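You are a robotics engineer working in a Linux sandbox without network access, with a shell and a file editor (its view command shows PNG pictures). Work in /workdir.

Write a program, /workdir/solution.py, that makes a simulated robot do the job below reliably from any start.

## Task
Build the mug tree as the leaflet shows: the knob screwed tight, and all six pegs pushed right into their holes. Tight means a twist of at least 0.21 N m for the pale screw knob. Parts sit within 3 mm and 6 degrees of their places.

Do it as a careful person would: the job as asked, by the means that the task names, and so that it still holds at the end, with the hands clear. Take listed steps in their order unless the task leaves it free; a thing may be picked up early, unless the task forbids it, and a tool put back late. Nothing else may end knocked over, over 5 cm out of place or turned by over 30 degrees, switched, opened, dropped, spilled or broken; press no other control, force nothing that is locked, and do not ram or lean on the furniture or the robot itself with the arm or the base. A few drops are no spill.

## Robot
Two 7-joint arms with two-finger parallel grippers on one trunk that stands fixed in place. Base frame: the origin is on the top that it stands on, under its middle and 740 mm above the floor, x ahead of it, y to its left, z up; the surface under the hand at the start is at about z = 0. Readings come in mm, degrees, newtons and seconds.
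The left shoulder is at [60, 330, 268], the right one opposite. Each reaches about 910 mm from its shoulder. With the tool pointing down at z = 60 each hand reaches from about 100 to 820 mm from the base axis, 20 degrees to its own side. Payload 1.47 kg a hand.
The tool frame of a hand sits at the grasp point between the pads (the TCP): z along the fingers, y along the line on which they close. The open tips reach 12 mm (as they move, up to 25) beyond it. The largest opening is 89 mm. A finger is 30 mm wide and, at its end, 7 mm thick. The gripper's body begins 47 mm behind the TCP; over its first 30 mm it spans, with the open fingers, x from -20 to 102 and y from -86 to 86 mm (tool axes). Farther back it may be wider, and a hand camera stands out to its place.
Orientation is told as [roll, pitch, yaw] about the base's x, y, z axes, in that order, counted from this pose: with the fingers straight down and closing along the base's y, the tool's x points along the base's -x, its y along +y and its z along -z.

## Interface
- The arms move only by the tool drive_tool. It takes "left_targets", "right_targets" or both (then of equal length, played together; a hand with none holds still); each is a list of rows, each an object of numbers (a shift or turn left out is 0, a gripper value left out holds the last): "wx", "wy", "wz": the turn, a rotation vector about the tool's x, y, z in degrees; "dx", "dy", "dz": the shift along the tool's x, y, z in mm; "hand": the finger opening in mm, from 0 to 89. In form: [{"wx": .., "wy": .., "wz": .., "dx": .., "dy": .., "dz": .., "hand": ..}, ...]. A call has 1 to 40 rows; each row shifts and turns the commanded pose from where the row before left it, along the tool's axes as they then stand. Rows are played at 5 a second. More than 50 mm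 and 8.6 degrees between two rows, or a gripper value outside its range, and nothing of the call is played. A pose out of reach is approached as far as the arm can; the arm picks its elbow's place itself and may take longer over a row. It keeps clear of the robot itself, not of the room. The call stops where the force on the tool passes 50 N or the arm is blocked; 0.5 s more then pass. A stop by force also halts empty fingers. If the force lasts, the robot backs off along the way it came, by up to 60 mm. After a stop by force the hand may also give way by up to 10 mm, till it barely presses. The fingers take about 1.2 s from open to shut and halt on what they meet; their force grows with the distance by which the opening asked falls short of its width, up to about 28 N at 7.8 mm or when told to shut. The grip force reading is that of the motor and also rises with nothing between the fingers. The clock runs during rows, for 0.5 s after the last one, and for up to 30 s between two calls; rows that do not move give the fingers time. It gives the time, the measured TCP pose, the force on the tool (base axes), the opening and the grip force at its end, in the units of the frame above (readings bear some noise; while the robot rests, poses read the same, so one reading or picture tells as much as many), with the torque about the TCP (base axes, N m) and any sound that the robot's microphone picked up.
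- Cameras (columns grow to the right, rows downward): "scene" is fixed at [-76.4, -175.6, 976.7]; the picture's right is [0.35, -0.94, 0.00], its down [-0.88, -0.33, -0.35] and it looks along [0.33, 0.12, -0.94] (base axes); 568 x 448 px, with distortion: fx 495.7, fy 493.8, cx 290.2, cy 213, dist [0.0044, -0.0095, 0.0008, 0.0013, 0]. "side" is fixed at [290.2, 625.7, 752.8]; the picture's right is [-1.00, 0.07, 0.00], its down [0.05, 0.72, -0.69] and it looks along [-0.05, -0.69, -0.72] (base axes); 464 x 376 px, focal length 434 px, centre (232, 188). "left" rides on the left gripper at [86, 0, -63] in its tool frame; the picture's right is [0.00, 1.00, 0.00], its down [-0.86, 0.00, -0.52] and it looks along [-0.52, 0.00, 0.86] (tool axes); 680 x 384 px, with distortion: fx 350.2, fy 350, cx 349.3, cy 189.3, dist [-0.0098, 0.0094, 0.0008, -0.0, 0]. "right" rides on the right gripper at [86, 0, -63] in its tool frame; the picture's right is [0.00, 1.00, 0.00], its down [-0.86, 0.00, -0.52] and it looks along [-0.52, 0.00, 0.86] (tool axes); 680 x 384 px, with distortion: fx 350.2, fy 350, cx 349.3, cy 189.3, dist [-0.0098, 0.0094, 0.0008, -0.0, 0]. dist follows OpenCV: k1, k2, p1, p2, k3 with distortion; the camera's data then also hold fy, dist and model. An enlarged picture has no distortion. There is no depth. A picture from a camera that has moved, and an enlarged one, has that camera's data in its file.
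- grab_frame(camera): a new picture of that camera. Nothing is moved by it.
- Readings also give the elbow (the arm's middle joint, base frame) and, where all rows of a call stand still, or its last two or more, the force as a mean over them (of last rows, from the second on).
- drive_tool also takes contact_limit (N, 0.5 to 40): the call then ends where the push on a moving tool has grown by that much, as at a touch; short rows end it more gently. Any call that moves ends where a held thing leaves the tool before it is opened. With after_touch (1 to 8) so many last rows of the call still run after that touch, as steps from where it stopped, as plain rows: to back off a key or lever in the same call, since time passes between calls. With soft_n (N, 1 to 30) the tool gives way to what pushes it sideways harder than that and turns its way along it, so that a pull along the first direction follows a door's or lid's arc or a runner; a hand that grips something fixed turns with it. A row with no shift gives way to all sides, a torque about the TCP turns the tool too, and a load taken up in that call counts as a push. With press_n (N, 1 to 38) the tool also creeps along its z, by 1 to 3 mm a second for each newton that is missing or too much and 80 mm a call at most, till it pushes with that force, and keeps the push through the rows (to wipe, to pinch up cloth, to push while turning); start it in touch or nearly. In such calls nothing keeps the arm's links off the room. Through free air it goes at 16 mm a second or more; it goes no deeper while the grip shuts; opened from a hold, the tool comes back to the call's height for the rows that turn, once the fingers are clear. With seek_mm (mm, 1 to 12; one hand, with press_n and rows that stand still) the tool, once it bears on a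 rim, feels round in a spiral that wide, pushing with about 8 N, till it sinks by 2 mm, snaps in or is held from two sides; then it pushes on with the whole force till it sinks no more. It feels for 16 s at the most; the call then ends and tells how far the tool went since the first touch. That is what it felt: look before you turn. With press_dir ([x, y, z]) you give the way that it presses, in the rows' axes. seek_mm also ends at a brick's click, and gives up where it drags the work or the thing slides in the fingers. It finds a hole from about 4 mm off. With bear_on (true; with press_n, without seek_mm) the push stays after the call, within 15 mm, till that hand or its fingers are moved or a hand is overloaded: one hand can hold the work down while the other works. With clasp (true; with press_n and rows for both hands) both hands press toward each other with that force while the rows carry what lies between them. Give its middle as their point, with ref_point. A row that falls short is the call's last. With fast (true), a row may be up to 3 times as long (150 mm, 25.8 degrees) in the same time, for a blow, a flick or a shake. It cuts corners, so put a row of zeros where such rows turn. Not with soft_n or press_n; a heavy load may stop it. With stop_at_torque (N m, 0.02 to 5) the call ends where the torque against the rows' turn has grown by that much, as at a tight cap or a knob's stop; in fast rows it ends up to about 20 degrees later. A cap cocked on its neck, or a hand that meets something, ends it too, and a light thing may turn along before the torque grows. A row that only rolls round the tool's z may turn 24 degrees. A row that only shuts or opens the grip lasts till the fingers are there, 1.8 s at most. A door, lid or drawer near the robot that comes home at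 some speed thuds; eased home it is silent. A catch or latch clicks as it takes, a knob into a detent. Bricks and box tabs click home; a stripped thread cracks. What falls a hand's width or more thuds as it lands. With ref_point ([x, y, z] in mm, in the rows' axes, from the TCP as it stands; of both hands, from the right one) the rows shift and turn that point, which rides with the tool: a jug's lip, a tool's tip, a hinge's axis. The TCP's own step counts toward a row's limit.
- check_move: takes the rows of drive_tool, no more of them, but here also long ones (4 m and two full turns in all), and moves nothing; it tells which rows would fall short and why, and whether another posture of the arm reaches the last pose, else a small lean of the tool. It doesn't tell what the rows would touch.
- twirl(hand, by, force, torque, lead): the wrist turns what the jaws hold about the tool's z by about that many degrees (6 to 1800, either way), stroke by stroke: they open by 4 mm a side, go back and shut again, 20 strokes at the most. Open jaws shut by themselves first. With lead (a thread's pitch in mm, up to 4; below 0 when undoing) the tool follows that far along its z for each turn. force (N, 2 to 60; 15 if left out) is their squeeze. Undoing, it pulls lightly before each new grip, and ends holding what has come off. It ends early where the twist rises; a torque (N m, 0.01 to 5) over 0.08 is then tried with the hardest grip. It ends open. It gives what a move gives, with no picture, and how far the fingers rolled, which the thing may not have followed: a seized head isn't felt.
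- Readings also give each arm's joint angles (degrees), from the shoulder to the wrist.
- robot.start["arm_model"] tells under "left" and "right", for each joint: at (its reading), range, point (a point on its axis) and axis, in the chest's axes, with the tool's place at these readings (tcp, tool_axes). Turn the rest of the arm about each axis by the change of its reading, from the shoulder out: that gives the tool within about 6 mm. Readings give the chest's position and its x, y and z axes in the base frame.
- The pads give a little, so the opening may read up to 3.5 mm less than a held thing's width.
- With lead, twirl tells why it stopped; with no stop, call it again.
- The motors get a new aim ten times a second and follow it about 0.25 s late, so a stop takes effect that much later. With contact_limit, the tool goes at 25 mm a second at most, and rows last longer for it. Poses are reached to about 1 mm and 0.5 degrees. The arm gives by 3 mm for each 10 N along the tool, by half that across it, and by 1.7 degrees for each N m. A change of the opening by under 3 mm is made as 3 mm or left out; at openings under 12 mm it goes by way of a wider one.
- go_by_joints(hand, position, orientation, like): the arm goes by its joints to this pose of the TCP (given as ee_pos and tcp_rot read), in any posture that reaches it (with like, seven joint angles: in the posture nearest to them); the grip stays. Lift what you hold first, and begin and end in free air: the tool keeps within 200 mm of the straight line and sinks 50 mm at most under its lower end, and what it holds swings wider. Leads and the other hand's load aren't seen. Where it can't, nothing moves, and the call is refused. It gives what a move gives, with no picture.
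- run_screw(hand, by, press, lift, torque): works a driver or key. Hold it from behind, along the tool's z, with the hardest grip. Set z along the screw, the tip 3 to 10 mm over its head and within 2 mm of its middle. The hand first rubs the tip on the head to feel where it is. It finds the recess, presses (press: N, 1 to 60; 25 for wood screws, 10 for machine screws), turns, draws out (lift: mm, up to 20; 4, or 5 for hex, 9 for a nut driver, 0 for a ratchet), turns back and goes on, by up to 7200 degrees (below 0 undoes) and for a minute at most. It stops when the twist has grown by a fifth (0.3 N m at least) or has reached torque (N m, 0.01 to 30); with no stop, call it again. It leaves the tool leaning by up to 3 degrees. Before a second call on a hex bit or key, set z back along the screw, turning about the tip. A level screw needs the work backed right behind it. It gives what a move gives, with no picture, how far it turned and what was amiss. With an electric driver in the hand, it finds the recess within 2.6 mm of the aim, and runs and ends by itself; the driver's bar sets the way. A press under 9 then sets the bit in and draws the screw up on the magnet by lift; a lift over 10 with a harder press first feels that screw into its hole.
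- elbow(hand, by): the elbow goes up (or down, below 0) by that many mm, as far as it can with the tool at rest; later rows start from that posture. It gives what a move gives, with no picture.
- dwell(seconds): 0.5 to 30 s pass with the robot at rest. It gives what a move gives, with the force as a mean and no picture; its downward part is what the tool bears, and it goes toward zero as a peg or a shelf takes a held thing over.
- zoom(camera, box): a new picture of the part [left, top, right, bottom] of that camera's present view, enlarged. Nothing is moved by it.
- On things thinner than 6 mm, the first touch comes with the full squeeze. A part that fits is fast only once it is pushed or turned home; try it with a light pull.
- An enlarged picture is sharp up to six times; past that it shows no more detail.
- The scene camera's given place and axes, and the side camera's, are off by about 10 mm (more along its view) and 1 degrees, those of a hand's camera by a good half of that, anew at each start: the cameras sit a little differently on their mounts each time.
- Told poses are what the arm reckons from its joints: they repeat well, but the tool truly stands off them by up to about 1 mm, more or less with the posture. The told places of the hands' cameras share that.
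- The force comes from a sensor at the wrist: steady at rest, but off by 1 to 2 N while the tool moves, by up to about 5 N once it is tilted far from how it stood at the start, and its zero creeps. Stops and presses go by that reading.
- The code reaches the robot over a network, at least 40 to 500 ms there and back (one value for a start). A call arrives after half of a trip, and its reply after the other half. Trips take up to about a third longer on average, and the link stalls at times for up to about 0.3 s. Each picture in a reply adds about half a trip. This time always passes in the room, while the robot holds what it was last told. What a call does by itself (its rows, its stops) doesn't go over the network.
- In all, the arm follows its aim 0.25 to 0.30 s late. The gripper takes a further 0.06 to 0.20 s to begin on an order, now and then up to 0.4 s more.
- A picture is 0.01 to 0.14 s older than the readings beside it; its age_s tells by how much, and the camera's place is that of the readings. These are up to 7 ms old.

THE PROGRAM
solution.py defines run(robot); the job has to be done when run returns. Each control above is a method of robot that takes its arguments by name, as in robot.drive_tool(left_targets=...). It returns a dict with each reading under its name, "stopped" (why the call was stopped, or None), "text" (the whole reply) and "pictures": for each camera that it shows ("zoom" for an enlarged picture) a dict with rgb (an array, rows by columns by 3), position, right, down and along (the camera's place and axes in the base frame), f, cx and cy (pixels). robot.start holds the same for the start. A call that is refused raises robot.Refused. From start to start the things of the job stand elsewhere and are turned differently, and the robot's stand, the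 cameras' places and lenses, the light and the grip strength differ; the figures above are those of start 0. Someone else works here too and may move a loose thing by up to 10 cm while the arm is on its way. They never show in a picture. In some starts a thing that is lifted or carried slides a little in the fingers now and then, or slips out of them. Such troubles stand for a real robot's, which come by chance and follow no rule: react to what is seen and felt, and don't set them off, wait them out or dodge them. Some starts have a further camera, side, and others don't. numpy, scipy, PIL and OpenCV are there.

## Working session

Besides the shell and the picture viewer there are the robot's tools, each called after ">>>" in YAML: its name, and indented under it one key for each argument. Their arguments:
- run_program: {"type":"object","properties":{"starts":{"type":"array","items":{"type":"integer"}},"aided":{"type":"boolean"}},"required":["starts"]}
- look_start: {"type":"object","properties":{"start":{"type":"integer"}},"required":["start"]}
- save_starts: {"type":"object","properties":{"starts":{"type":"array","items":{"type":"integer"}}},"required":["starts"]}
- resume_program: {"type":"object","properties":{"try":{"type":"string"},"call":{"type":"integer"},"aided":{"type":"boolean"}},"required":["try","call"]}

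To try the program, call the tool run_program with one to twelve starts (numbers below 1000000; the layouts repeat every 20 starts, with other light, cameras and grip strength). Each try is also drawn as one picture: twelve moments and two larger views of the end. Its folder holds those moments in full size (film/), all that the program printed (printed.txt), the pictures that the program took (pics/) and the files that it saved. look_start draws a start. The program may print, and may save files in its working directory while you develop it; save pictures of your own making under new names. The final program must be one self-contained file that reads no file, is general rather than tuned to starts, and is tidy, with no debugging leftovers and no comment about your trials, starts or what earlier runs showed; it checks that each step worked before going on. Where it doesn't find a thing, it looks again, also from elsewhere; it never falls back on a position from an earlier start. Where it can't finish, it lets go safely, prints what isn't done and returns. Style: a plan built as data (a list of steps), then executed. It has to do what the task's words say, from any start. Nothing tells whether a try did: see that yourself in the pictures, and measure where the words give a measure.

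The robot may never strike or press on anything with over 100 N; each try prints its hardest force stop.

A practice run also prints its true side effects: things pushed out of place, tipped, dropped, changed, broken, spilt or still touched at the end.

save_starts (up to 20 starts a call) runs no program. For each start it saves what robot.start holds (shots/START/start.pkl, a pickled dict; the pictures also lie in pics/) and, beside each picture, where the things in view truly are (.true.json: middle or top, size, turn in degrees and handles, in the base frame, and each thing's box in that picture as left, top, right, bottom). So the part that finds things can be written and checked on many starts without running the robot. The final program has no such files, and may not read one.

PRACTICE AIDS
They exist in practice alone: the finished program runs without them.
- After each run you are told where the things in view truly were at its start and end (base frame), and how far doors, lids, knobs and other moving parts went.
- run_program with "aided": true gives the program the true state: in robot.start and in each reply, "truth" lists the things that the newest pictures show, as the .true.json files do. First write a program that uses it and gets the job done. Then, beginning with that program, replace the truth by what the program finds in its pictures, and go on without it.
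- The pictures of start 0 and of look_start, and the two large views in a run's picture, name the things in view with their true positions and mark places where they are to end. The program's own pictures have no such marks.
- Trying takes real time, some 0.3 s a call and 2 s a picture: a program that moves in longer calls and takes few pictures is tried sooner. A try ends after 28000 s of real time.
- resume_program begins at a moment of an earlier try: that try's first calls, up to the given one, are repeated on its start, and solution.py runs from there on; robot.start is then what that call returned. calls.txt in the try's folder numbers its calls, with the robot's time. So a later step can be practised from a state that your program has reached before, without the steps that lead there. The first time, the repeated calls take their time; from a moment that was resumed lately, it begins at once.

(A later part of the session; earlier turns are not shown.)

```bash
cd /workdir; cat src/25_find.py src/30_room.py
```

```text
# ---------------------------------------------------------------- finding things

WORK_AREA = ((-90.0, -620.0), (720.0, 600.0))
BLOCK_TOP, SOCKET_FLOOR, SOCKET_PITCH = 28.0, 8.0, 48.0
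LEAFLET_WIDTH, LEAFLET_HEIGHT, LEAFLET_RUN, LEAFLET_DEPTH = 420.0, 265.0, 134.0, 193.0
LEAFLET_FACE = np.array([(run, side * LEAFLET_WIDTH / 2, z) for side in (-1, 1)
                         for run, z in ((0, 0), (LEAFLET_RUN, LEAFLET_HEIGHT))])


def grid(low, high, step):
    return np.array(list(itertools.product(*[np.arange(a, b + 1e-6, step) for a, b in zip(low, high)], [0.0])))


def table_tones(views):
    """The usual tones of the table in front of the robot, if these views of one camera show enough of it."""
    places = grid((120, -340), (460, 400), 10)
    tones = np.concatenate([view.sample(view.tones, view.project(places))[view.shows(places)] for view in views])
    return np.median(tones, 0) if len(tones) > 100 else None


def likeness(view, shape, R, places, floor=0.0):
    """How well a picture shows the shape, turned by R, at each place (0 to 1), and how much of it is in sight.

    What is less than `floor` up the shape's axis is taken as hidden.
    """
    profile = shape.profile[shape.profile[:, 1] >= floor]
    middle = places + R @ shape.middle
    sight = unit(middle - view.eye)
    side = unit(np.cross(sight, R[:, 2]))
    ways = heading(np.arange(0, 360, 22.5))
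    ways = ways[:, :1] * side[:, None] + ways[:, 1:2] * np.cross(sight, side)[:, None]
    local = ways @ R
    r, z = np.moveaxis(profile[np.argmax(np.stack([norm(local[..., :2]), local[..., 2]], -1) @ profile.T, -1)], -1, 0)
    rim = (r[..., None] * unit(local * [1, 1, 0]) + z[..., None] * UP) @ R.T + places[:, None]
    heights = np.tile(np.linspace(profile[0, 1], shape.height, 6)[1:-1], 2)
    flanks = side[:, None] * np.repeat([1, -1], 4)[:, None]
    spine = places[:, None] + heights[:, None] * R[:, 2]
    rim = np.concatenate([rim, spine + flanks * np.interp(heights, *profile.T[::-1])[:, None]], 1)
    core = np.concatenate([0.5 * (rim[:, :16] + middle[:, None]), spine], 1)
    step = np.concatenate([ways, flanks], 1) * max(3.0, shape.radius / 14)
    inner, outer, core = view.project(rim - step), view.project(rim + step), view.project(core)
    weight = np.ones(rim.shape[:2])
    weight[:, 16:] = np.clip(shape.height * norm(np.cross(sight, R[:, 2])) / shape.radius / 2 - 0.7, 0, 2)[:, None]
    shown = view.sample(view.clear, inner) * view.sample(view.clear, outer) * weight
    own = view.colours[shape.colour]
    score = view.sample(own, inner) * (0.4 + 0.6 * view.sample(own, core)) * (1 - view.sample(own, outer))
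    return (score * shown).sum(1) / (shown.sum(1) + 1e-6), shown.sum(1) / weight.sum(1)


def standing(shape):
    """The frame of the shape as it stands over the origin; pegs stand in the sockets of their block."""
    return pose(UP * SOCKET_FLOOR * (shape is PEG))


def lying(shape, yaw):
    """The frame of the shape as it lies with its middle over the origin and its x up."""
    R = np.c_[UP, heading(yaw - 90), heading(yaw)]
    return pose_with(shape.middle, UP * (7.8 if shape is PEG else shape.radius), R)


def restings(thing):
    """The thing in all the ways in which it might rest at its place."""
    shape = thing.shape
    frames = [standing(shape)] + [lying(shape, yaw) for yaw in range(0, 360, 15)]
    frames += [turned(rotation([180, 0, 0]), shape.middle)] if shape is HUB else []
    return [Thing(shape, shifted(frame, thing.middle * [1, 1, 0])) for frame in frames]


def evidence(views, shape, frame, places):
    """How well all the pictures agree that the shape rests like this at each place."""
    floor = BLOCK_TOP - SOCKET_FLOOR if shape is PEG and frame[2, 2] > 0.9 else 0.0
    scores, shown = np.array([likeness(view, shape, frame[:3, :3], places + frame[:3, 3], floor)
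                              for view in views]).transpose(1, 0, 2)
    weights = np.clip(2 * shown - 0.6, 0, 1)
    return (scores * weights).sum(0) / (weights.sum(0) + 0.12), weights.sum(0)


def presence(view, thing):
    """How much of the thing's own colour a view shows on its axis."""
    spine = apply(thing.frame, UP * np.linspace(0.3, 0.9, 7)[:, None] * thing.shape.height)
    spine = spine[view.shows(spine)]
    return view.sample(view.colours[thing.shape.colour], view.project(spine)).mean() if len(spine) else 0.0


def candidates(views, shape, frames, places, most):
    """The places and ways of resting at which the shape shows best, as pairs of score and thing."""
    middles = places + apply(frames[0], shape.middle)
    hits = sum(view.sample(view.colours[shape.colour] * view.clear, view.project(middles)) for view in views)
    places = places[hits > 0.4 * np.maximum(sum(view.shows(middles) for view in views), 1)]
    if not len(places):
        return []
    scores = np.array([evidence(views, shape, frame, places)[0] for frame in frames])
    best, found = scores.max(0), []
    while len(found) < most and best.max() > 0.2:
        k = np.argmax(best)
        found.append((best[k], Thing(shape, shifted(frames[np.argmax(scores[:, k])], places[k]))))
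        best[norm(places - places[k]) < max(1.5 * shape.radius, 22)] = 0
    return found


def settle(views, thing, reach=4.0, hiding=()):
    """The thing where its edges show it to rest, and how well they agree."""
    spread = (reach, reach, 0, 0, 0, 0) if thing.upright else (reach, reach, 0, 0, 0, 8)
    found = fit(views, [thing], spread, hiding=[*hiding, *socket(thing)], reach=reach, holes=False)
    return thing.moved(found.motion), found.agreement


def socket(thing):
    """The wood that hides the lower end of a peg that stands in its block."""
    stands = thing.shape is PEG and thing.upright
    return [Thing(Turned("block", "pale", [(12, 0), (12, BLOCK_TOP - SOCKET_FLOOR)]), thing.frame)] if stands else []


def find_parts(views, wanted, places, may_lie):
    """As many of each shape as are wanted and can be seen, each blot of colour taken for one thing only."""
    rated = []
    for shape, count in wanted.items():
        ways = [[standing(shape)]]
        if shape in may_lie:
            ways.append([lying(shape, yaw) for yaw in range(0, 360, 10 if shape is PEG else 20)])
        for frames in ways:
            for score, thing in candidates(views, shape, frames, places, count + 2):
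                thing, agreement = settle(views, thing)
                rated.append((0.6 * score + 0.4 * agreement, thing))
    in_block = [thing for _, thing in rated if socket(thing)]
    for k, (score, thing) in enumerate(rated):
        if thing in in_block:
            neighbours = sum(abs(norm(thing.place - other.place) - SOCKET_PITCH) < 4 for other in in_block)
            rated[k] = score + 0.1 * min(neighbours, 2), thing
    found = []
    for score, thing in sorted(rated, key=lambda pair: -pair[0]):
        alone = all(norm((thing.middle - other.middle)[:2]) > thing.shape.radius + other.shape.radius for other in found)
        if score > 0.42 and alone and sum(other.shape is thing.shape for other in found) < wanted[thing.shape]:
            found.append(thing)
    return found


def find_foot(views):
    rated = []
    for score, disc in candidates(views, DISC, [np.eye(4)], grid(*WORK_AREA, 7), 3):
        foot, agreement = settle(views, Thing(FOOT, disc.frame), 7.0)
        rated.append((score + agreement, foot))
    score, foot = max(rated, key=lambda pair: pair[0], default=(0, None))
    return foot if score > 0.7 else None


def find_mallet(views, places):
    rated = candidates(views, MALLET_HEAD, [np.eye(4)], places, 1)
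    return [Thing(MALLET, head.frame) for score, head in rated if score > 0.35]


def find_leaflet(views):
    """The frame of the leaflet's stand: at the middle of its front edge, x pointing away from the reader."""
    slope = unit([LEAFLET_RUN, 0, LEAFLET_HEIGHT])
    half = np.array([LEAFLET_WIDTH, np.hypot(LEAFLET_RUN, LEAFLET_HEIGHT)]) / 2
    border = np.array([point for s in np.linspace(-0.85, 0.85, 5) for end in (-1, 1) for point in ((s, end), (end, s))])
    papers = [cv2.morphologyEx(view.colours["paper"], cv2.MORPH_CLOSE, np.ones((9, 9))) for view in views]
    trials = [(yaw, grid((300, -200), (850, 750), 25)) for yaw in range(-75, 76, 7)]
    for margin in (25.0, 9.0):
        rated = []
        for yaw, places in trials:
            flat = [border * half + np.where(np.abs(border) == 1, border, 0) * way * margin for way in (-1, 1)]
            inner, outer = ((points[:, :1] * [0, 1, 0] + (points[:, 1:] + half[1]) * slope) @ rotation(UP * yaw).T
                            + places[:, None] for points in flat)
            votes = 0
            for view, paper in zip(views, papers):
                a, b = view.project(inner), view.project(outer)
                votes += (view.sample(view.clear, a) * view.sample(view.clear, b)
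                          * (view.sample(paper, a) * (1 - view.sample(paper, b)) - 0.3)).sum(1)
            rated.append((votes.max(), yaw, places[np.argmax(votes)]))
        votes, yaw, place = max(rated, key=lambda item: item[0])
        trials = [(yaw + turn, grid(place[:2] - 35, place[:2] + 35, 5)) for turn in range(-10, 11, 2)]
    return pose(place, rotation(UP * yaw)) if votes > 4 else None


def find_wall(views):
    """The brick wall behind the table, as the level unit vector toward it and its distance; or None."""
    points, votes = [], []
    for view in views:
        pixels = grid((4, 4), view.size - 5, 5)[:, :2]
        floor = view.on_plane(pixels)
        vote = np.minimum(view.sample(cv2.blur(view.colours["red"], (17, 17)), pixels), 0.7) - 0.35
        points.append(floor)
        votes.append(vote * view.sample(view.clear, pixels) * (norm(floor - view.eye) < 3000))
    points, votes = np.concatenate(points), np.concatenate(votes)
    rated = []
    for way in heading(np.arange(-90, 91, 2.0)):
        beyond = np.cumsum(np.histogram(np.minimum(points @ way, 1499), 240, (300, 1500), weights=votes)[0][::-1])[::-1]
        rated.append((beyond.max(), way, 300 + 5.0 * np.argmax(beyond)))
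    votes, way, distance = max(rated, key=lambda item: item[0])
    return (way, distance) if votes > 12 else None


def hole_yaw(views, hub, doubt=60.0):
    """The hub turned so that its holes lie on the dark spots that the pictures show, and how dark those are."""
    turns = np.arange(-60, 60, 1.5)
    angles = (turns[:, None] + HOLE_BEARINGS).ravel()
    around = heading(np.arange(0, 360, 45.0))
    inner, outer = (apply(hub.frame, [hole_rim(angle, around * scale) for angle in angles]) for scale in (0.5, 1.6))
    votes = 0
    for view in views:
        bright = np.ascontiguousarray(view.tones[..., 2])
        a, b = view.project(inner), view.project(outer)
        facing = np.sum(unit(view.eye - inner.mean(1)) * (heading(angles) @ hub.frame[:3, :3].T), 1)
        darker = np.clip(view.sample(bright, b) - view.sample(bright, a), -0.5, 0.7) * view.sample(view.clear, b)
        votes += ((np.median(darker, 1) + darker.mean(1)) / 2 * np.clip(5 * facing - 0.5, 0, 1)).reshape(-1, 3).sum(1)
    smooth = sum(np.roll(votes, k) for k in range(-3, 4))
    best = np.argmax(np.where(np.abs(turns) <= doubt, smooth, -np.inf))
    return Thing(HUB, hub.frame @ upright(0, turns[best])), votes[best]


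def measure_holes(view, hub, doubt=60.0, hiding=()):
    """The hub, whose place is known, turned exactly as the rims of its holes show; None if no hole shows."""
    hub, darkness = hole_yaw([view], hub, doubt)
    if darkness < 0.18:
        return None
    trials = [Thing(HUB, hub.frame @ upright(0, turn)) for turn in (-4, 0, 4)]
    fits = [(fit([view], [trial], (0.5, 0.5, 0.5, 0, 0, 2), trial.frame, hiding, 1.5), trial) for trial in trials]
    found, trial = max(fits, key=lambda pair: pair[0].agreement)
    return trial.moved(found.motion)


# ---------------------------------------------------------------- routes

TRUNK = [(0, 0, 54, 0, 115), (45, 0, 42, 70, 115), (-75, 0, 45, 70, 115), (-25, 0, 40, 100, 250),
         (-65, 0, 42, 250, 400), (-110, 0, 45, 400, 560), (-150, 0, 45, 560, 720)]
CRUISE_HEIGHTS = (0.0, 210.0, 330.0, 410.0)
NEEDED_GAP, AMPLE_GAP = 4.0, 28.0
SAG = 25.0  # how far a load may slide down unnoticed on its way


@dataclass
class Obstacles:
    """Upright cylinders (x, y, radius, bottom, top), balls, the leaflet's frame and the wall."""
    cylinders: list = field(default_factory=list)
    balls: list = field(default_factory=list)
    leaflet: np.ndarray = None
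    wall: tuple = None

    def gap(self, balls):
        """How far each of these balls is from the nearest obstacle."""
        x, y, z, radius = np.moveaxis(balls.astype(np.float32), -1, 0)
        gap = z + np.float32(NEEDED_GAP - 1)
        gap = np.where(gap - radius > NEEDED_GAP + 6, 3 * gap - 2 * (radius + NEEDED_GAP + 6), gap)
        for cx, cy, r, bottom, top in np.float32(self.cylinders):
            out, over = np.hypot(x - cx, y - cy) - r, np.maximum(z - top, bottom - z)
            gap = np.minimum(gap, np.hypot(np.maximum(out, 0), np.maximum(over, 0))
                             + np.minimum(np.maximum(out, over), 0))
        for cx, cy, cz, r in np.float32(self.balls):
            gap = np.minimum(gap, np.sqrt((x - cx) ** 2 + (y - cy) ** 2 + (z - cz) ** 2) - r)
        if self.leaflet is not None:
            depth, side, _ = np.moveaxis(apply(inverse(self.leaflet), balls[..., :3]), -1, 0)
            face = unit([-LEAFLET_HEIGHT, LEAFLET_RUN]) @ [depth.ravel(), z.ravel()]
            stand = np.max([face.reshape(z.shape), z - LEAFLET_HEIGHT, np.abs(side) - LEAFLET_WIDTH / 2], 0)
            gap = np.minimum(gap, stand - 4)
            if self.wall is None:  # then the wall may be right behind the leaflet
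                gap = np.minimum(gap, LEAFLET_DEPTH + 10 - depth)
        if self.wall is not None:
            gap = np.minimum(gap, self.wall[1] - 15 - balls[..., :3] @ self.wall[0])
        return gap - radius


def arc(start, goal, centre, long_way, count):
    """Poses that swing about the shoulder from start to goal, the tool turning one way round or the other."""
    s = np.arange(1, count + 1) / count
    a, b = start[:3, 3] - centre, goal[:3, 3] - centre
    radius = norm(a[:2]) + s * (norm(b[:2]) - norm(a[:2]))
    path = np.tile(np.eye(4), (count, 1, 1))
    path[:, :3, 3] = centre + radius[:, None] * heading(bearing(a) + s * wrap(bearing(b) - bearing(a)))
    path[:, 2, 3] = start[2, 3] + s * (goal[2, 3] - start[2, 3])
    quaternion = Rotation.from_matrix(goal[:3, :3] @ start[:3, :3].T).as_quat()
    twist = wrap(2 * np.degrees(np.arctan2(quaternion[2], quaternion[3])))
    rest = rotation_vector(rotation(-UP * twist) @ goal[:3, :3] @ start[:3, :3].T)
    twist -= 360 * np.sign(twist) * long_way
    path[:, :3, :3] = rotation(s[:, None] * UP * twist) @ rotation(s[:, None] * rest) @ start[:3, :3]
    return path


@dataclass
class Choices:
    """Manoeuvres (poses joined by straight moves) of which any one will do, and the things they may come close to."""
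    manoeuvres: list
    close_to: list = ()
    costs: list = None


@dataclass
class Route:
    """A way to the first pose of a manoeuvre, the room along it, and the posture in which the manoeuvre ends."""
    choice: int
    path: np.ndarray
    gaps: np.ndarray
    work: np.ndarray
    joints: np.ndarray
    cost: float


class Planner:
    """Tries manoeuvres in thought, for reach and for room."""

    def __init__(self, arm, bench, opening=None, load=None, start=None):
        self.arm, self.linkage, self.bench = arm, arm.linkage, bench
        self.start, self.joints = start or (arm.aim, arm.joints)
        self.bare = hand_balls(arm.opening if opening is None else opening)
        self.loaded = self.bare
        if load:
            self.loaded = np.r_[self.bare, load.balls(), load.moved(pose(-SAG * self.start[2, :3])).balls()]

    def gaps(self, balls, paths, postures, obstacles):
        """The room that is left to the arm and to these balls of its hand, at each pose of each path."""
        hand = np.einsum("nkij,sj->nksi", paths[..., :3, :3], balls[:, :3]) + paths[..., None, :3, 3]
        hand = np.concatenate([hand, np.broadcast_to(balls[:, 3:], hand.shape[:-1] + (1,))], -1)
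        links = self.linkage.balls(postures.reshape(-1, 7)).reshape(paths.shape[:2] + (9, 4))
        gap = obstacles.gap(np.concatenate([hand, links[:, :, :6]], 2)).min(-1)
        base = Obstacles([(*self.linkage.shoulder[:2], 58.0, 0.0, 200.0)]).gap(hand).min(-1)
        apart = norm(hand[:, :, :6, None, :3] - links[:, :, None, 6:, :3])
        own = (apart - hand[:, :, :6, None, 3] - links[:, :, None, 6:, 3]).min((-1, -2))
        return np.minimum(np.minimum(gap, base), own + 8)

    def routes(self, choices, away=()):
        """Routes that work, the best first; if need be, as if some things were `away`."""
        obstacles, near = (self.bench.obstacles(self.arm, [*away, *more]) for more in ((), choices.close_to))
        ways, works, picks = [], [], []
        for choice, poses in enumerate(choices.manoeuvres):
            work = np.concatenate([poses[0][None]] + [line(a, b, 6) for a, b in zip(poses, poses[1:])])
            floor = -1.0
            for height in CRUISE_HEIGHTS:
                over = [shifted(T, UP * max(0.0, height - T[2, 3])) for T in (self.start, poses[0])]
                if over[0][2, 3] + over[1][2, 3] < floor + 30:
                    continue
                floor = over[0][2, 3] + over[1][2, 3]
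                for long_way in (False, True):
                    swing_round = arc(over[0], over[1], self.linkage.shoulder, long_way, 22)
                    if lengths(over[0], swing_round)[1].sum() < 325:
                        ways.append(np.concatenate([line(self.start, over[0], 6), swing_round,
                                                    line(over[1], poses[0], 7)]))
                        works.append(work)
                        picks.append(choice)
        if not ways:
            return []
        ways, works = np.array(ways), np.array(works)
        count = ways.shape[1]
        postures, short = self.linkage.follow(self.joints, np.concatenate([ways, works], 1))
        slack = self.linkage.slack(postures)
        jerk = np.abs(np.diff(postures, axis=1)).max((1, 2))
        least_slack = min(2.0, self.linkage.slack(self.joints) - 0.5)
        good = np.flatnonzero((short.max(1) < 2.5) & (slack[:, :count].min(1) > least_slack)
                              & (slack[:, count:].min(1) > 4) & (jerk < 32))
        if not len(good):
            return []
        on_way = self.gaps(self.loaded, ways[good], postures[good, :count], obstacles)
        at_work = self.gaps(self.bare, works[good], postures[good, count:], near).min(1)
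        here = self.gaps(self.loaded, self.start[None, None], self.joints[None, None], obstacles)[0, 0]
        found = []
        for k, gaps, work_gap in zip(good, on_way, at_work):
            shifts, turns = lengths(self.start, ways[k])
            run = np.cumsum(shifts + 2 * turns)
            wanted = np.minimum(min(here - 2, NEEDED_GAP) + run / 8, NEEDED_GAP + (run[-1] - run) / 8).clip(None, 20)
            if work_gap < NEEDED_GAP or (gaps < np.minimum(wanted, (wanted + NEEDED_GAP) / 2)).any():
                continue
            cost = np.maximum(shifts / ROW_SHIFT, turns / ROW_TURN).sum() / 5
            cost += 0.4 * max(0, AMPLE_GAP - work_gap) + 2 * max(0, (wanted - gaps).max())
            cost += 0.15 * max(0, 30 - slack[k, count:].min()) + 0.1 * max(0, jerk[k] - 15)
            cost += 0.03 * max(0, abs(postures[k, -1, 2]) - 45)
            cost += 0.3 * max(0, 40 - np.hypot(postures[k, 6:, 1], np.abs(postures[k, 6:, 2]) - 90).min())  # shoulder lock
            cost += 0 if choices.costs is None else choices.costs[picks[k]]
            found.append(Route(picks[k], ways[k], gaps, works[k], postures[k, -1], float(cost)))
        return sorted(found, key=lambda route: route.cost)
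```

```bash
cd /workdir; cat src/40_bench.py
```

```text
# ---------------------------------------------------------------- what stands where

KIT = {HUB: 2, SPACER: 1, COLLAR: 1, KNOB: 1, PEG: 6}
UNSEEN_TABLE = (280.0, 0.0, 520.0, 0.0, 285.0)
SWEEP = [(112, 345, 408), (72, 310, 450)]  # the room that a hand needs to turn the knob: radius, bottom, top


class Camera:
    """A hand's camera, with its true place on the hand and the tones in which it shows the table."""

    def __init__(self, arm):
        self.arm, self.rig = arm, arm.rig
        self.mount, self.table = pose(CAMERA_PLACE, CAMERA_AXES), None

    def look(self, point=None, size=None):
        """A new view; with a size, an enlarged one that shows so many mm round the point from top to bottom."""
        arm = self.arm
        frame, in_way = arm.pose @ self.mount, self.rig.other(arm).balls()
        if size is None:
            picture = self.rig.call("grab_frame", camera=arm.side)["pictures"][arm.side]
        else:
            lens = self.rig.robot.start["pictures"][arm.side]
            whole, local = np.array(lens["rgb"].shape[1::-1]), apply(inverse(frame), point)
            half = whole / 2 * np.clip(size * lens["f"] / local[2] / whole[1], 1 / 6, 0.99)
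            middle = np.clip(local[:2] / local[2] * lens["f"] + [lens["cx"], lens["cy"]], half, whole - half)
            box = np.r_[middle - half, middle + half].round().astype(int).tolist()
            picture = self.rig.call("zoom", camera=arm.side, box=box)["pictures"]["zoom"]
            in_way = in_way[norm(in_way[:, :3] - frame[:3, 3]) < norm(local)]
        return View(picture, frame, self.table, arm.pose, arm.opening, in_way)

    def calibrate(self, views):
        """Works out the camera's place and the table's tones from its first views, and puts those views right."""
        mount, agreement = camera_mount(views)
        if agreement < 0.4:
            raise Trouble(f"the {self.arm.side} camera does not show its fingers clearly")
        self.mount = mount
        for view in views:
            view.frame = view.tool @ mount
        self.table = table_tones(views)
        for view in views:
            view.table = self.table


class Bench:
    """What is known about the things on the table."""

    def __init__(self, rig):
        self.rig = rig
        self.leaflet = self.wall = self.foot = self.rod = None
        self.stack, self.pegs, self.loose, self.bystanders = [], [], [], []
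        self.sockets, self.misses = [], []
        self.overviews = self.start_views()
        self.place_scenery(self.overviews)

    @property
    def tree(self):
        return [self.foot, self.rod, *self.stack, *self.pegs] if self.foot else []

    @property
    def hubs(self):
        return [part for part in self.stack if part.shape is HUB]

    def move_tree(self, motion):
        for part in self.tree:
            part.frame = motion @ part.frame

    def obstacles(self, arm=None, without=()):
        """All that is in the way of this arm; without an arm, the robot's arms are left out."""
        found = Obstacles(TRUNK + [(x, y, 35, 0, BLOCK_TOP) for x, y, _ in self.sockets], [], self.leaflet, self.wall)
        if self.foot is None:
            found.cylinders.append(UNSEEN_TABLE)
        for thing in [*self.tree, *self.loose, *self.bystanders]:
            if thing not in without:
                found.cylinders += thing.cylinders() if thing.upright else []
                found.balls += [] if thing.upright else list(thing.balls())
        if arm:
            other = self.rig.other(arm)
            found.balls += [*other.balls(), (*other.linkage.shoulder, 120)]
            if other.duty == "screwing":
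                found.cylinders += [(*self.foot.place[:2], *tier) for tier in SWEEP]
        return found

    def start_views(self):
        """The pictures of the start that show enough of the table to tell its tones."""
        views = []
        for name, picture in self.rig.robot.start["pictures"].items():
            own = [(arm.pose, arm.opening) for arm in self.rig.arms if arm.side == name] or [(None, None)]
            arms = np.concatenate([arm.balls() for arm in self.rig.arms if arm.side != name])
            view = View(picture, told_frame(picture), None, *own[0], arms)
            view.table = table_tones([view])
            if view.table is not None:
                views.append(view)
        return views

    def place_scenery(self, views):
        """Finds the leaflet and the wall, and leaves the leaflet's pictures of the parts out of these views."""
        leaflet = find_leaflet(views)
        self.leaflet = self.leaflet if leaflet is None else leaflet
        for view in views if self.leaflet is not None else ():
            view.paint(view.clear, apply(self.leaflet, LEAFLET_FACE), 0.0)
        self.wall = find_wall(views) or self.wall

    def wanted(self):
        """How many of each shape should be loose on the table."""
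        used = [*self.stack, *self.pegs, *[arm.load for arm in self.rig.arms if arm.load]]
        return {shape: count - sum(part.shape is shape for part in used) for shape, count in KIT.items()}

    def missing(self):
        return [shape for shape, count in self.wanted().items() if sum(t.shape is shape for t in self.loose) < count]

    def places(self, step):
        """Where a loose thing might rest: not in anything solid, nor where two close looks have shown nothing."""
        places = grid(*WORK_AREA, step)
        solid = Obstacles(TRUNK + [(*arm.linkage.shoulder[:2], 55, 0, 99) for arm in self.rig.arms], wall=self.wall)
        solid.cylinders += [(*a[:2], 12, 0, 99) for a, b in itertools.combinations(self.misses, 2) if norm(a - b) < 12]
        solid.cylinders += [tier for thing in [self.foot, *self.bystanders] for tier in thing.cylinders()]
        return places[solid.gap(np.c_[places + UP * 10, np.zeros(len(places))]) > 4]

    def take_stock(self, views, may_lie):
        """Finds everything anew in views from above. What none of them shows is taken to be where it was."""
        self.place_scenery(self.overviews + views)
        self.overviews = []
        self.place_foot(views)
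        self.bystanders = find_mallet(views, self.places(8)) or self.bystanders
        for view, part in itertools.product(views, self.stack + self.pegs):
            view.paint(view.clear, apply(part.frame, part.shape.rings().reshape(-1, 3)), 0.0)
        unseen = [thing for thing in self.loose if not any(view.shows(thing.middle) for view in views)]
        wanted = {shape: count - sum(t.shape is shape for t in unseen) for shape, count in self.wanted().items()}
        self.loose = unseen + find_parts(views, {s: n for s, n in wanted.items() if n > 0}, self.places(4), may_lie)
        for thing in self.loose:
            if thing.shape is HUB and thing.upright:
                thing.frame = hole_yaw(views, thing)[0].frame
        standing_pegs = [thing.place for thing in self.loose if socket(thing)]
        self.sockets = standing_pegs + [old for old in self.sockets if all(norm(old - new) > 8 for new in standing_pegs)]

    def place_foot(self, views):
        foot = find_foot(views)
        if foot and self.foot:
            self.move_tree(pose(foot.place - self.foot.place))
        elif foot:
            self.foot, self.rod = foot, Thing(ROD, foot.frame)
        elif self.foot is None:
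            raise Lost("the foot is not to be seen")

    def around(self, thing):
        return [other for other in [*self.loose, *self.tree] if other is not thing and norm(other.place - thing.place) < 200]

    def confirm(self, view, thing, reach):
        """Measures a loose thing in a close view. Returns the motion from where it was thought to be."""
        found, agreement = settle([view], thing, reach, self.around(thing))
        if agreement < 0.4 or presence(view, found) < 0.25:
            self.misses.append(thing.middle)
            raise Lost(f"the {thing.shape.name} is not where it was")
        motion, thing.frame = found.frame @ inverse(thing.frame), found.frame
        return motion

    def inspect(self, view, thing):
        """As confirm, for the first close view, which also tells how the thing rests and where a hub's holes are."""
        def rated(trial):
            trial, agreement = settle([view], trial, 9, self.around(thing))
            return agreement + (hole_yaw([view], trial)[1] if trial.shape is HUB and agreement > 0.5 else 0), trial

        rating, rival = max(map(rated, restings(thing)), key=lambda pair: pair[0])
        likelier = rating > max(rated(thing)[0] + 0.07, 0.6) and presence(view, rival) > 0.4
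        if likelier and angle_between(rival.axis, thing.axis) > 10:
            thing.frame = rival.frame
            raise Misjudged(f"the {thing.shape.name} rests otherwise than it seemed")
        motion = self.confirm(view, thing, 9)
        if thing.shape is HUB and thing.axis[2] > 0.9:
            seen, darkness = hole_yaw([view], thing)
            if darkness > 0.3:
                error, thing.frame = wrap(seen.yaw - thing.yaw, 120), seen.frame
                if abs(error) > 12 and self.hubs:
                    raise Misjudged("the hub's holes lie otherwise than it seemed")
        return motion

    def measure_tree(self, views, parts, reach, hiding=()):
        """Moves the tree to where these views show these parts of it."""
        others = [part for part in self.tree if part not in parts]
        found = fit(views, parts, (reach, reach, 1, 0, 0, 0), None, [*others, *hiding], reach, holes=False)
        if found.agreement < 0.4 or found.count < 20:
            raise Lost("the tree is not where it was")
        self.move_tree(pose(found.motion[:3, 3] * [1, 1, 0]))

    def measure_turn(self, view):
        """Turns the tree to where a view from above shows its pegs, if it does."""
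        def clearness(motion):
            edges = visible_edges(view, [peg.moved(motion) for peg in self.pegs], self.stack)
            return view.find_edges(edges, 1.5)[1].mean() if len(edges.points) > 30 else 0.0

        best = max((turned(rotation(UP * turn), self.foot.place) for turn in range(-20, 21, 2)), key=clearness)
        if clearness(best) > 0.65:
            self.move_tree(best)

    def measure_hub(self, view, hub, shift, turn, hiding=()):
        """A hub on the rod as a view from its side shows it; it may be off by about this shift and this turn.

        Returns None if none of its holes shows.
        """
        others = [*[part for part in self.tree if part not in (hub, self.rod)], *hiding]
        found = fit([view], [hub], (shift, shift, 2, 0, 0, 0), None, others, shift, holes=False)
        if found.agreement < 0.4:
            raise Lost("a hub is not where it should be")
        return measure_holes(view, hub.moved(found.motion), turn, others)

    def measure_seated_peg(self, view, peg):
        """How far a peg stands out of the place that it should have in its hole; None if it is not there."""
        found = fit([view], [peg], (1, 1, 5, 2, 2, 0), peg.frame, self.tree, 9, holes=False)
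        seen = peg.moved(found.motion)
        return (seen.place - peg.place) @ peg.axis if found.agreement + presence(view, seen) > 0.7 else None

    def free_spots(self, near, count=5):
        """Places of bare table in both arms' reach that have room round them, the nearest first."""
        places = grid((170, -220), (470, 260), 20)
        room = self.obstacles().gap(np.c_[places + UP * 30, np.zeros(len(places))])
        costs = norm(places - near) / 3 + np.abs(places[:, 1]) / 3 + 3 * np.maximum(110 - room, 0)
        spots = []
        for k in np.argsort(costs):
            if room[k] > 48 and len(spots) < count and all(norm(places[k] - spot) > 70 for spot in spots):
                spots.append(places[k])
        return spots
```

```bash
cd /workdir; cat src/50_hands.py
```

```text
# ---------------------------------------------------------------- going, looking, taking

HOVER, USUAL_COST = 95.0, 7.0
RAISING_LEANS = [25, 15, -60, -70]  # at which a thing that lies can be taken so as to stand it up
STATIONS = [(400, 230, 165, 20.0), (310, 130, 90, 55.0), (310, 350, 90, WIDE_OPEN)]  # x, y, yaw, opening; left arm
STATION_HEIGHT = 410.0
PARKING_PLACES = [(x, y, STATION_HEIGHT) for x, y in ((320, 430), (300, 360), (220, 520), (140, 570))]


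@dataclass
class Grip:
    """How a part is taken: where on its axis, how far the fingertips go past that point, and at what lean."""
    height: float
    depth: float
    width: float
    opening: float
    lean: float

    def at(self, thing, yaw, lean=None):
        """The tool's pose. Close to the table, it grips nearer to the fingers' low corner and less deep."""
        lean = self.lean if lean is None else lean
        point = apply(thing.frame, UP * self.height)
        room = (point[2] if thing.upright else thing.shape.radius) - 2.5
        sin, cos = abs(np.sin(np.radians(lean))), np.cos(np.radians(lean))
        aside = np.clip(15 - (room - 6 * cos) / (sin + 1e-6), 0, 11) if lean else 0.0
        depth = min(self.depth, (room - (15 - aside) * sin) / cos)
        return pose_with([aside * np.sign(lean), 0, fingertip_reach(self.width) - depth], point, attitude(yaw, lean))

    def poses(self, thing, leans):
        yaws = np.arange(0, 360, 15) if thing.upright else bearing(thing.axis) + np.array([0, 180])
        return [self.at(thing, yaw, lean) for lean in leans for yaw in yaws]


GRIPS = {HUB: Grip(28, 11, 57.6, 82, 35), SPACER: Grip(28, 11, 35.5, 60, 35), COLLAR: Grip(10, 7, 35.6, 60, 0),
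         KNOB: Grip(25, 13, 30.8, 55, 0), PEG: Grip(49, 7, 14.0, 30, 0)}


def picking(grasp):
    return [backed(grasp, HOVER), grasp, shifted(grasp, UP * 90)]


def setting_down(load, rest):
    """The tool's pose that puts a load in this frame, or as little above it as keeps the fingers off the table."""
    T = rest @ inverse(load.facing_camera().frame)
    corners = apply(T, [(x, 0, fingertip_reach(GRIPS[load.shape].width)) for x in (-15, 15)])
    return shifted(T, UP * np.clip(3 - corners[:, 2].min(), 0, 12))


def withdrawn(T):
    """Where a hand goes once it has let go: straight up if it points down, else mostly outward."""
    outward = -T[:3, 2] * [1, 1, 0]
    return shifted(T, UP * 90 if norm(outward) < 0.3 else unit(outward) * 105 + UP * 25)


class Hands:
    """What the two arms can do with loose things."""

    def __init__(self, robot):
        self.rig = Rig(robot)
        self.bench = Bench(self.rig)
        self.cameras = {arm: Camera(arm) for arm in self.rig.arms}

    @property
    def free_arms(self):
        return [arm for arm in self.rig.arms if arm.duty in (None, "parked") and not arm.load]

    def carrier(self, shape):
        return next((arm for arm in self.rig.arms if arm.load and arm.load.shape is shape), None)

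    def travel(self, arm, choices, opening=None):
        """Takes the arm to the first pose of the best manoeuvre. Returns that one's index, or None if none works."""
        for route in Planner(arm, self.bench, opening, arm.load).routes(choices)[:8]:
            if arm.can_follow(np.concatenate([route.path, route.work])):
                arm.duty = None
                steps = np.clip(np.minimum(route.gaps, np.roll(route.gaps, -1)), 20, ROW_SHIFT)
                stopped = arm.follow(resample(arm.aim, route.path, steps), opening)
                if stopped:
                    raise Lost(f"the {arm.side} arm was stopped on its way")
                if not arm.is_at(route.path[-1], 8, 4):
                    raise Trouble(f"the {arm.side} arm fell short")
                return route.choice
        return None

    def go(self, arm, choices, opening=None):
        """As travel, but with the other arm out of the way, and by way of its own parking place if need be."""
        self.park(self.rig.other(arm))
        choice = self.travel(arm, choices, opening)
        if choice is None and arm.duty is None:
            self.park(arm)
            choice = self.travel(arm, choices, opening)
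        if choice is None:
            raise NoWay(f"the {arm.side} arm finds no way")
        return choice

    def park(self, arm):
        """Takes an arm that has no duty up and out to its own side, well away from the tree."""
        if arm.duty is None:
            side = np.sign(arm.linkage.shoulder[1])
            places = np.repeat(PARKING_PLACES, 5, 0) * [1, side, 1]
            poses = [[pose(place, attitude(side * (45 * (k % 5) - 270)))] * 2 for k, place in enumerate(places)]
            tree = self.bench.foot.place if self.bench.foot else np.zeros(3)
            costs = np.repeat([0, 3, 3, 4], 5) + np.maximum(300 - norm((places - tree)[:, :2]), 0) / 15
            choices = Choices(poses, costs=costs)
            if self.travel(arm, choices) is None and self.detour(arm, choices) is None:
                return
            arm.duty = "parked"
            arm.straighten()

    def detour(self, arm, choices):
        """As travel, but first a little way up or inward, the fingers as they point or turned plumb."""
        place, inward = arm.aim[:3, 3], unit((arm.linkage.shoulder - arm.aim[:3, 3]) * [1, 1, 0])
        steps = [[pose(place + UP * rise + inward * nearer, R)] * 2 for rise in (0, 100, 200) for nearer in (0, 120)
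                 for R in (arm.aim[:3, :3], attitude(bearing(arm.aim[:3, 1]) - 90))]
        routes = Planner(arm, self.bench, load=arm.load).routes(Choices(steps))
        for step, route in {route.choice: route for route in routes}.items():
            if (Planner(arm, self.bench, None, arm.load, (route.work[-1], route.joints)).routes(choices)
                    and self.travel(arm, Choices([steps[step]])) is not None):
                return self.travel(arm, choices)
        return None

    def views_from_above(self, arm, shift):
        """Views of the arm's half of the table, each at another opening of the fingers."""
        side, views = np.sign(arm.linkage.shoulder[1]), []
        changes = np.array(list(itertools.product((0, -50), (0, 50), (0, -20, 20))))
        for x, y, yaw, opening in STATIONS:
            poses = [[pose([x + dx + shift[0], side * (y + dy + shift[1]), STATION_HEIGHT],
                           attitude(side * (yaw + turn + shift[2]), -15))] * 2 for dx, dy, turn in changes]
            self.park(self.rig.other(arm))
            if self.travel(arm, Choices(poses, costs=np.abs(changes) @ [0.1, 0.1, 0.2]), opening) is not None:
                views.append(self.cameras[arm].look())
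        if self.cameras[arm].table is None:
            self.cameras[arm].calibrate(views)
        return views

    def survey(self, may_lie=tuple(KIT)):
        """Looks the table over with each free hand, from further places for as long as a part is missing."""
        views = []
        for shift in ((0, 0, 0), (70, 60, -40), (-70, -20, 40)):
            for arm in self.free_arms:
                views += self.views_from_above(arm, shift)
            if views:
                self.bench.take_stock(views, may_lie)
            if not self.bench.missing():
                return
            may_lie = tuple(KIT)
        self.bench.misses.clear()

    def grasp_options(self, things, arms, leans, onward):
        """Yields arm, thing and grasp wherever one of the choices `onward(arm, load)` can follow, the best first."""
        for arm in arms:
            self.park(self.rig.other(arm))
        queue = []
        for thing, arm in itertools.product(things, arms):
            grasps = GRIPS[thing.shape].poses(thing, leans)
            choices = Choices([picking(grasp) for grasp in grasps], [thing])
            routes = Planner(arm, self.bench, GRIPS[thing.shape].opening).routes(choices)
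            queue += [(route.cost + USUAL_COST, arm, thing, grasps[choice], route)
                      for choice, route in {route.choice: route for route in routes[::-1]}.items()]
        while queue:
            queue.sort(key=lambda option: -option[0])
            _, arm, thing, grasp, route = queue.pop()
            if route is None:
                yield arm, thing, grasp
                continue
            load = thing.moved(inverse(grasp))
            planner = Planner(arm, self.bench, GRIPS[thing.shape].width, load, (route.work[-1], route.joints))
            for best in planner.routes(onward(arm, load), [thing])[:1]:
                queue.append((route.cost + best.cost, arm, thing, grasp, None))

    def take_any(self, *what):
        """Takes a thing by the first of the grasp options that the robot can do. Returns the arm, or None."""
        for arm, thing, grasp in itertools.islice(self.grasp_options(*what), 12):
            with contextlib.suppress(NoWay):
                self.take(arm, thing, grasp)
                return arm
        return None

    def take(self, arm, thing, grasp):
        """Looks at the thing from near, takes it and lifts it."""
        grip, camera = GRIPS[thing.shape], self.cameras[arm]
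        self.go(arm, Choices([picking(grasp)], [thing]), grip.opening)
        grasp = self.bench.inspect(camera.look(), thing) @ grasp
        arm.steer(backed(grasp, 62))
        blocked = arm.steer(backed(grasp, 10), contact_limit=5) or arm.steer(grasp, 5, contact_limit=5)
        try:
            if blocked and not arm.is_at(grasp):
                raise Lost(f"something is in the way to the {thing.shape.name}")
            self.bench.confirm(camera.look(), thing, 4)
            if abs(arm.set_fingers(0) - grip.width) > 4:
                raise Lost(f"the fingers did not close on the {thing.shape.name}")
        except Lost:
            arm.release(grip.opening)
            arm.move(backed(arm.aim, HOVER))
            raise
        load = thing.moved(inverse(arm.pose))
        arm.load = load.moved(pose([0, -load.middle[1], 0]))
        self.bench.loose.remove(thing)
        arm.move(shifted(arm.aim, UP * 30), 10)
        arm.move(shifted(arm.aim, UP * 60))

    def fetch(self, shape, arms, onward):
        """Returns the arm that holds a part of this shape, ready for the choices `onward(arm, load)`."""
        for _ in range(5):
            if self.carrier(shape):
                return self.carrier(shape)
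            things = sorted((thing for thing in self.bench.loose if thing.shape is shape),
                            key=lambda thing: norm(thing.place - self.bench.foot.place))
            if not things:
                raise Lost(f"no {shape.name} is to be seen")
            standing_up = [thing for thing in things if thing.upright and not thing.upside_down]
            if (self.take_any(standing_up, arms, [GRIPS[shape].lean], onward)
                    or shape is PEG and self.take_any(things, arms, [0, 20, 38, -12, -42, -55], onward)):
                return self.carrier(shape)
            self.bring_within_reach(things[0])
        raise Trouble(f"the {shape.name} cannot be taken as it must be")

    def bring_within_reach(self, thing):
        """Stands a thing on a free spot in front of the robot; if that takes two moves, lays it ready for the second."""
        if thing.upside_down:
            moves = [(RAISING_LEANS, self.beds)]
        elif thing.upright:
            moves = [([0, 25, -25, -50], self.stands)]
        else:
            moves = [(RAISING_LEANS, self.stands), ([0, 20, -20], self.beds)]
        if not any(self.relocate(thing, leans, rests(thing)) for leans, rests in moves):
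            raise NoWay(f"the {thing.shape.name} is out of reach")

    def stands(self, thing):
        """Frames, each with its cost, in which a thing could stand near where it is."""
        return [(upright(spot, yaw), 0.7 * rank) for rank, spot in enumerate(self.bench.free_spots(thing.middle))
                for yaw in range(0, 360, 30)]

    def beds(self, thing):
        """Frames, each with its cost, in which a thing could lie and be taken so as to stand it up."""
        beds = [Thing(thing.shape, shifted(lying(thing.shape, yaw), spot))
                for spot in self.bench.free_spots(thing.middle) for yaw in range(0, 360, 30)]
        grip, costs = GRIPS[thing.shape], {}
        pickings = [picking(grip.at(bed, bearing(bed.axis) + 180 * (lean > 0), lean)) for lean in RAISING_LEANS for bed in beds]
        routes = [route for arm in self.free_arms
                  for route in Planner(arm, self.bench, grip.opening).routes(Choices(pickings), [thing])]
        for route in routes:
            bed = beds[route.choice % len(beds)]
            costs[bed] = min(route.cost, costs.get(bed, np.inf))
        return [(bed.frame, cost) for bed, cost in costs.items()]

    @staticmethod
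    def settings(load, rests):
        """Ways to set a load down in any of these frames."""
        ends = [setting_down(load, frame) for frame, _ in rests]
        return Choices([[shifted(end, UP * 50), end, backed(end, 70)] for end in ends], costs=[cost for _, cost in rests])

    def relocate(self, thing, leans, rests):
        """Takes a thing at one of these leans and sets it down in one of these frames. Returns whether it could."""
        arm = self.take_any([thing], self.free_arms, leans, lambda _, load: self.settings(load, rests))
        if arm:
            self.set_down(arm, rests)
        return arm is not None

    def set_down(self, arm, rests):
        rest = Thing(arm.load.shape, rests[self.go(arm, self.settings(arm.load, rests))][0])
        with contextlib.suppress(Misheld):
            self.measure_load(arm)
        end = setting_down(arm.load, rest.frame)
        arm.steer(shifted(end, UP * 15), contact_limit=6)
        arm.steer(shifted(end, -UP * 3), 4, contact_limit=3)
        self.bench.loose.append(rest.moved(pose((arm.carried.middle - rest.middle) * [1, 1, 0])))
        arm.release(GRIPS[rest.shape].opening)
        arm.move(backed(arm.aim, 70))

    def measure_load(self, arm, size=None):
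        """Sees how the load sits in the fingers, enlarged to `size` round its lower end if given. Returns the view."""
        view = self.cameras[arm].look(apply(arm.carried.frame, UP * 18), size)
        load, agreement = measure_held(view.in_tool_frame(), arm.load)
        if agreement < 0.45:
            raise Misheld(f"the {load.shape.name} is not in the fingers as it was")
        arm.load = load
        return view
```

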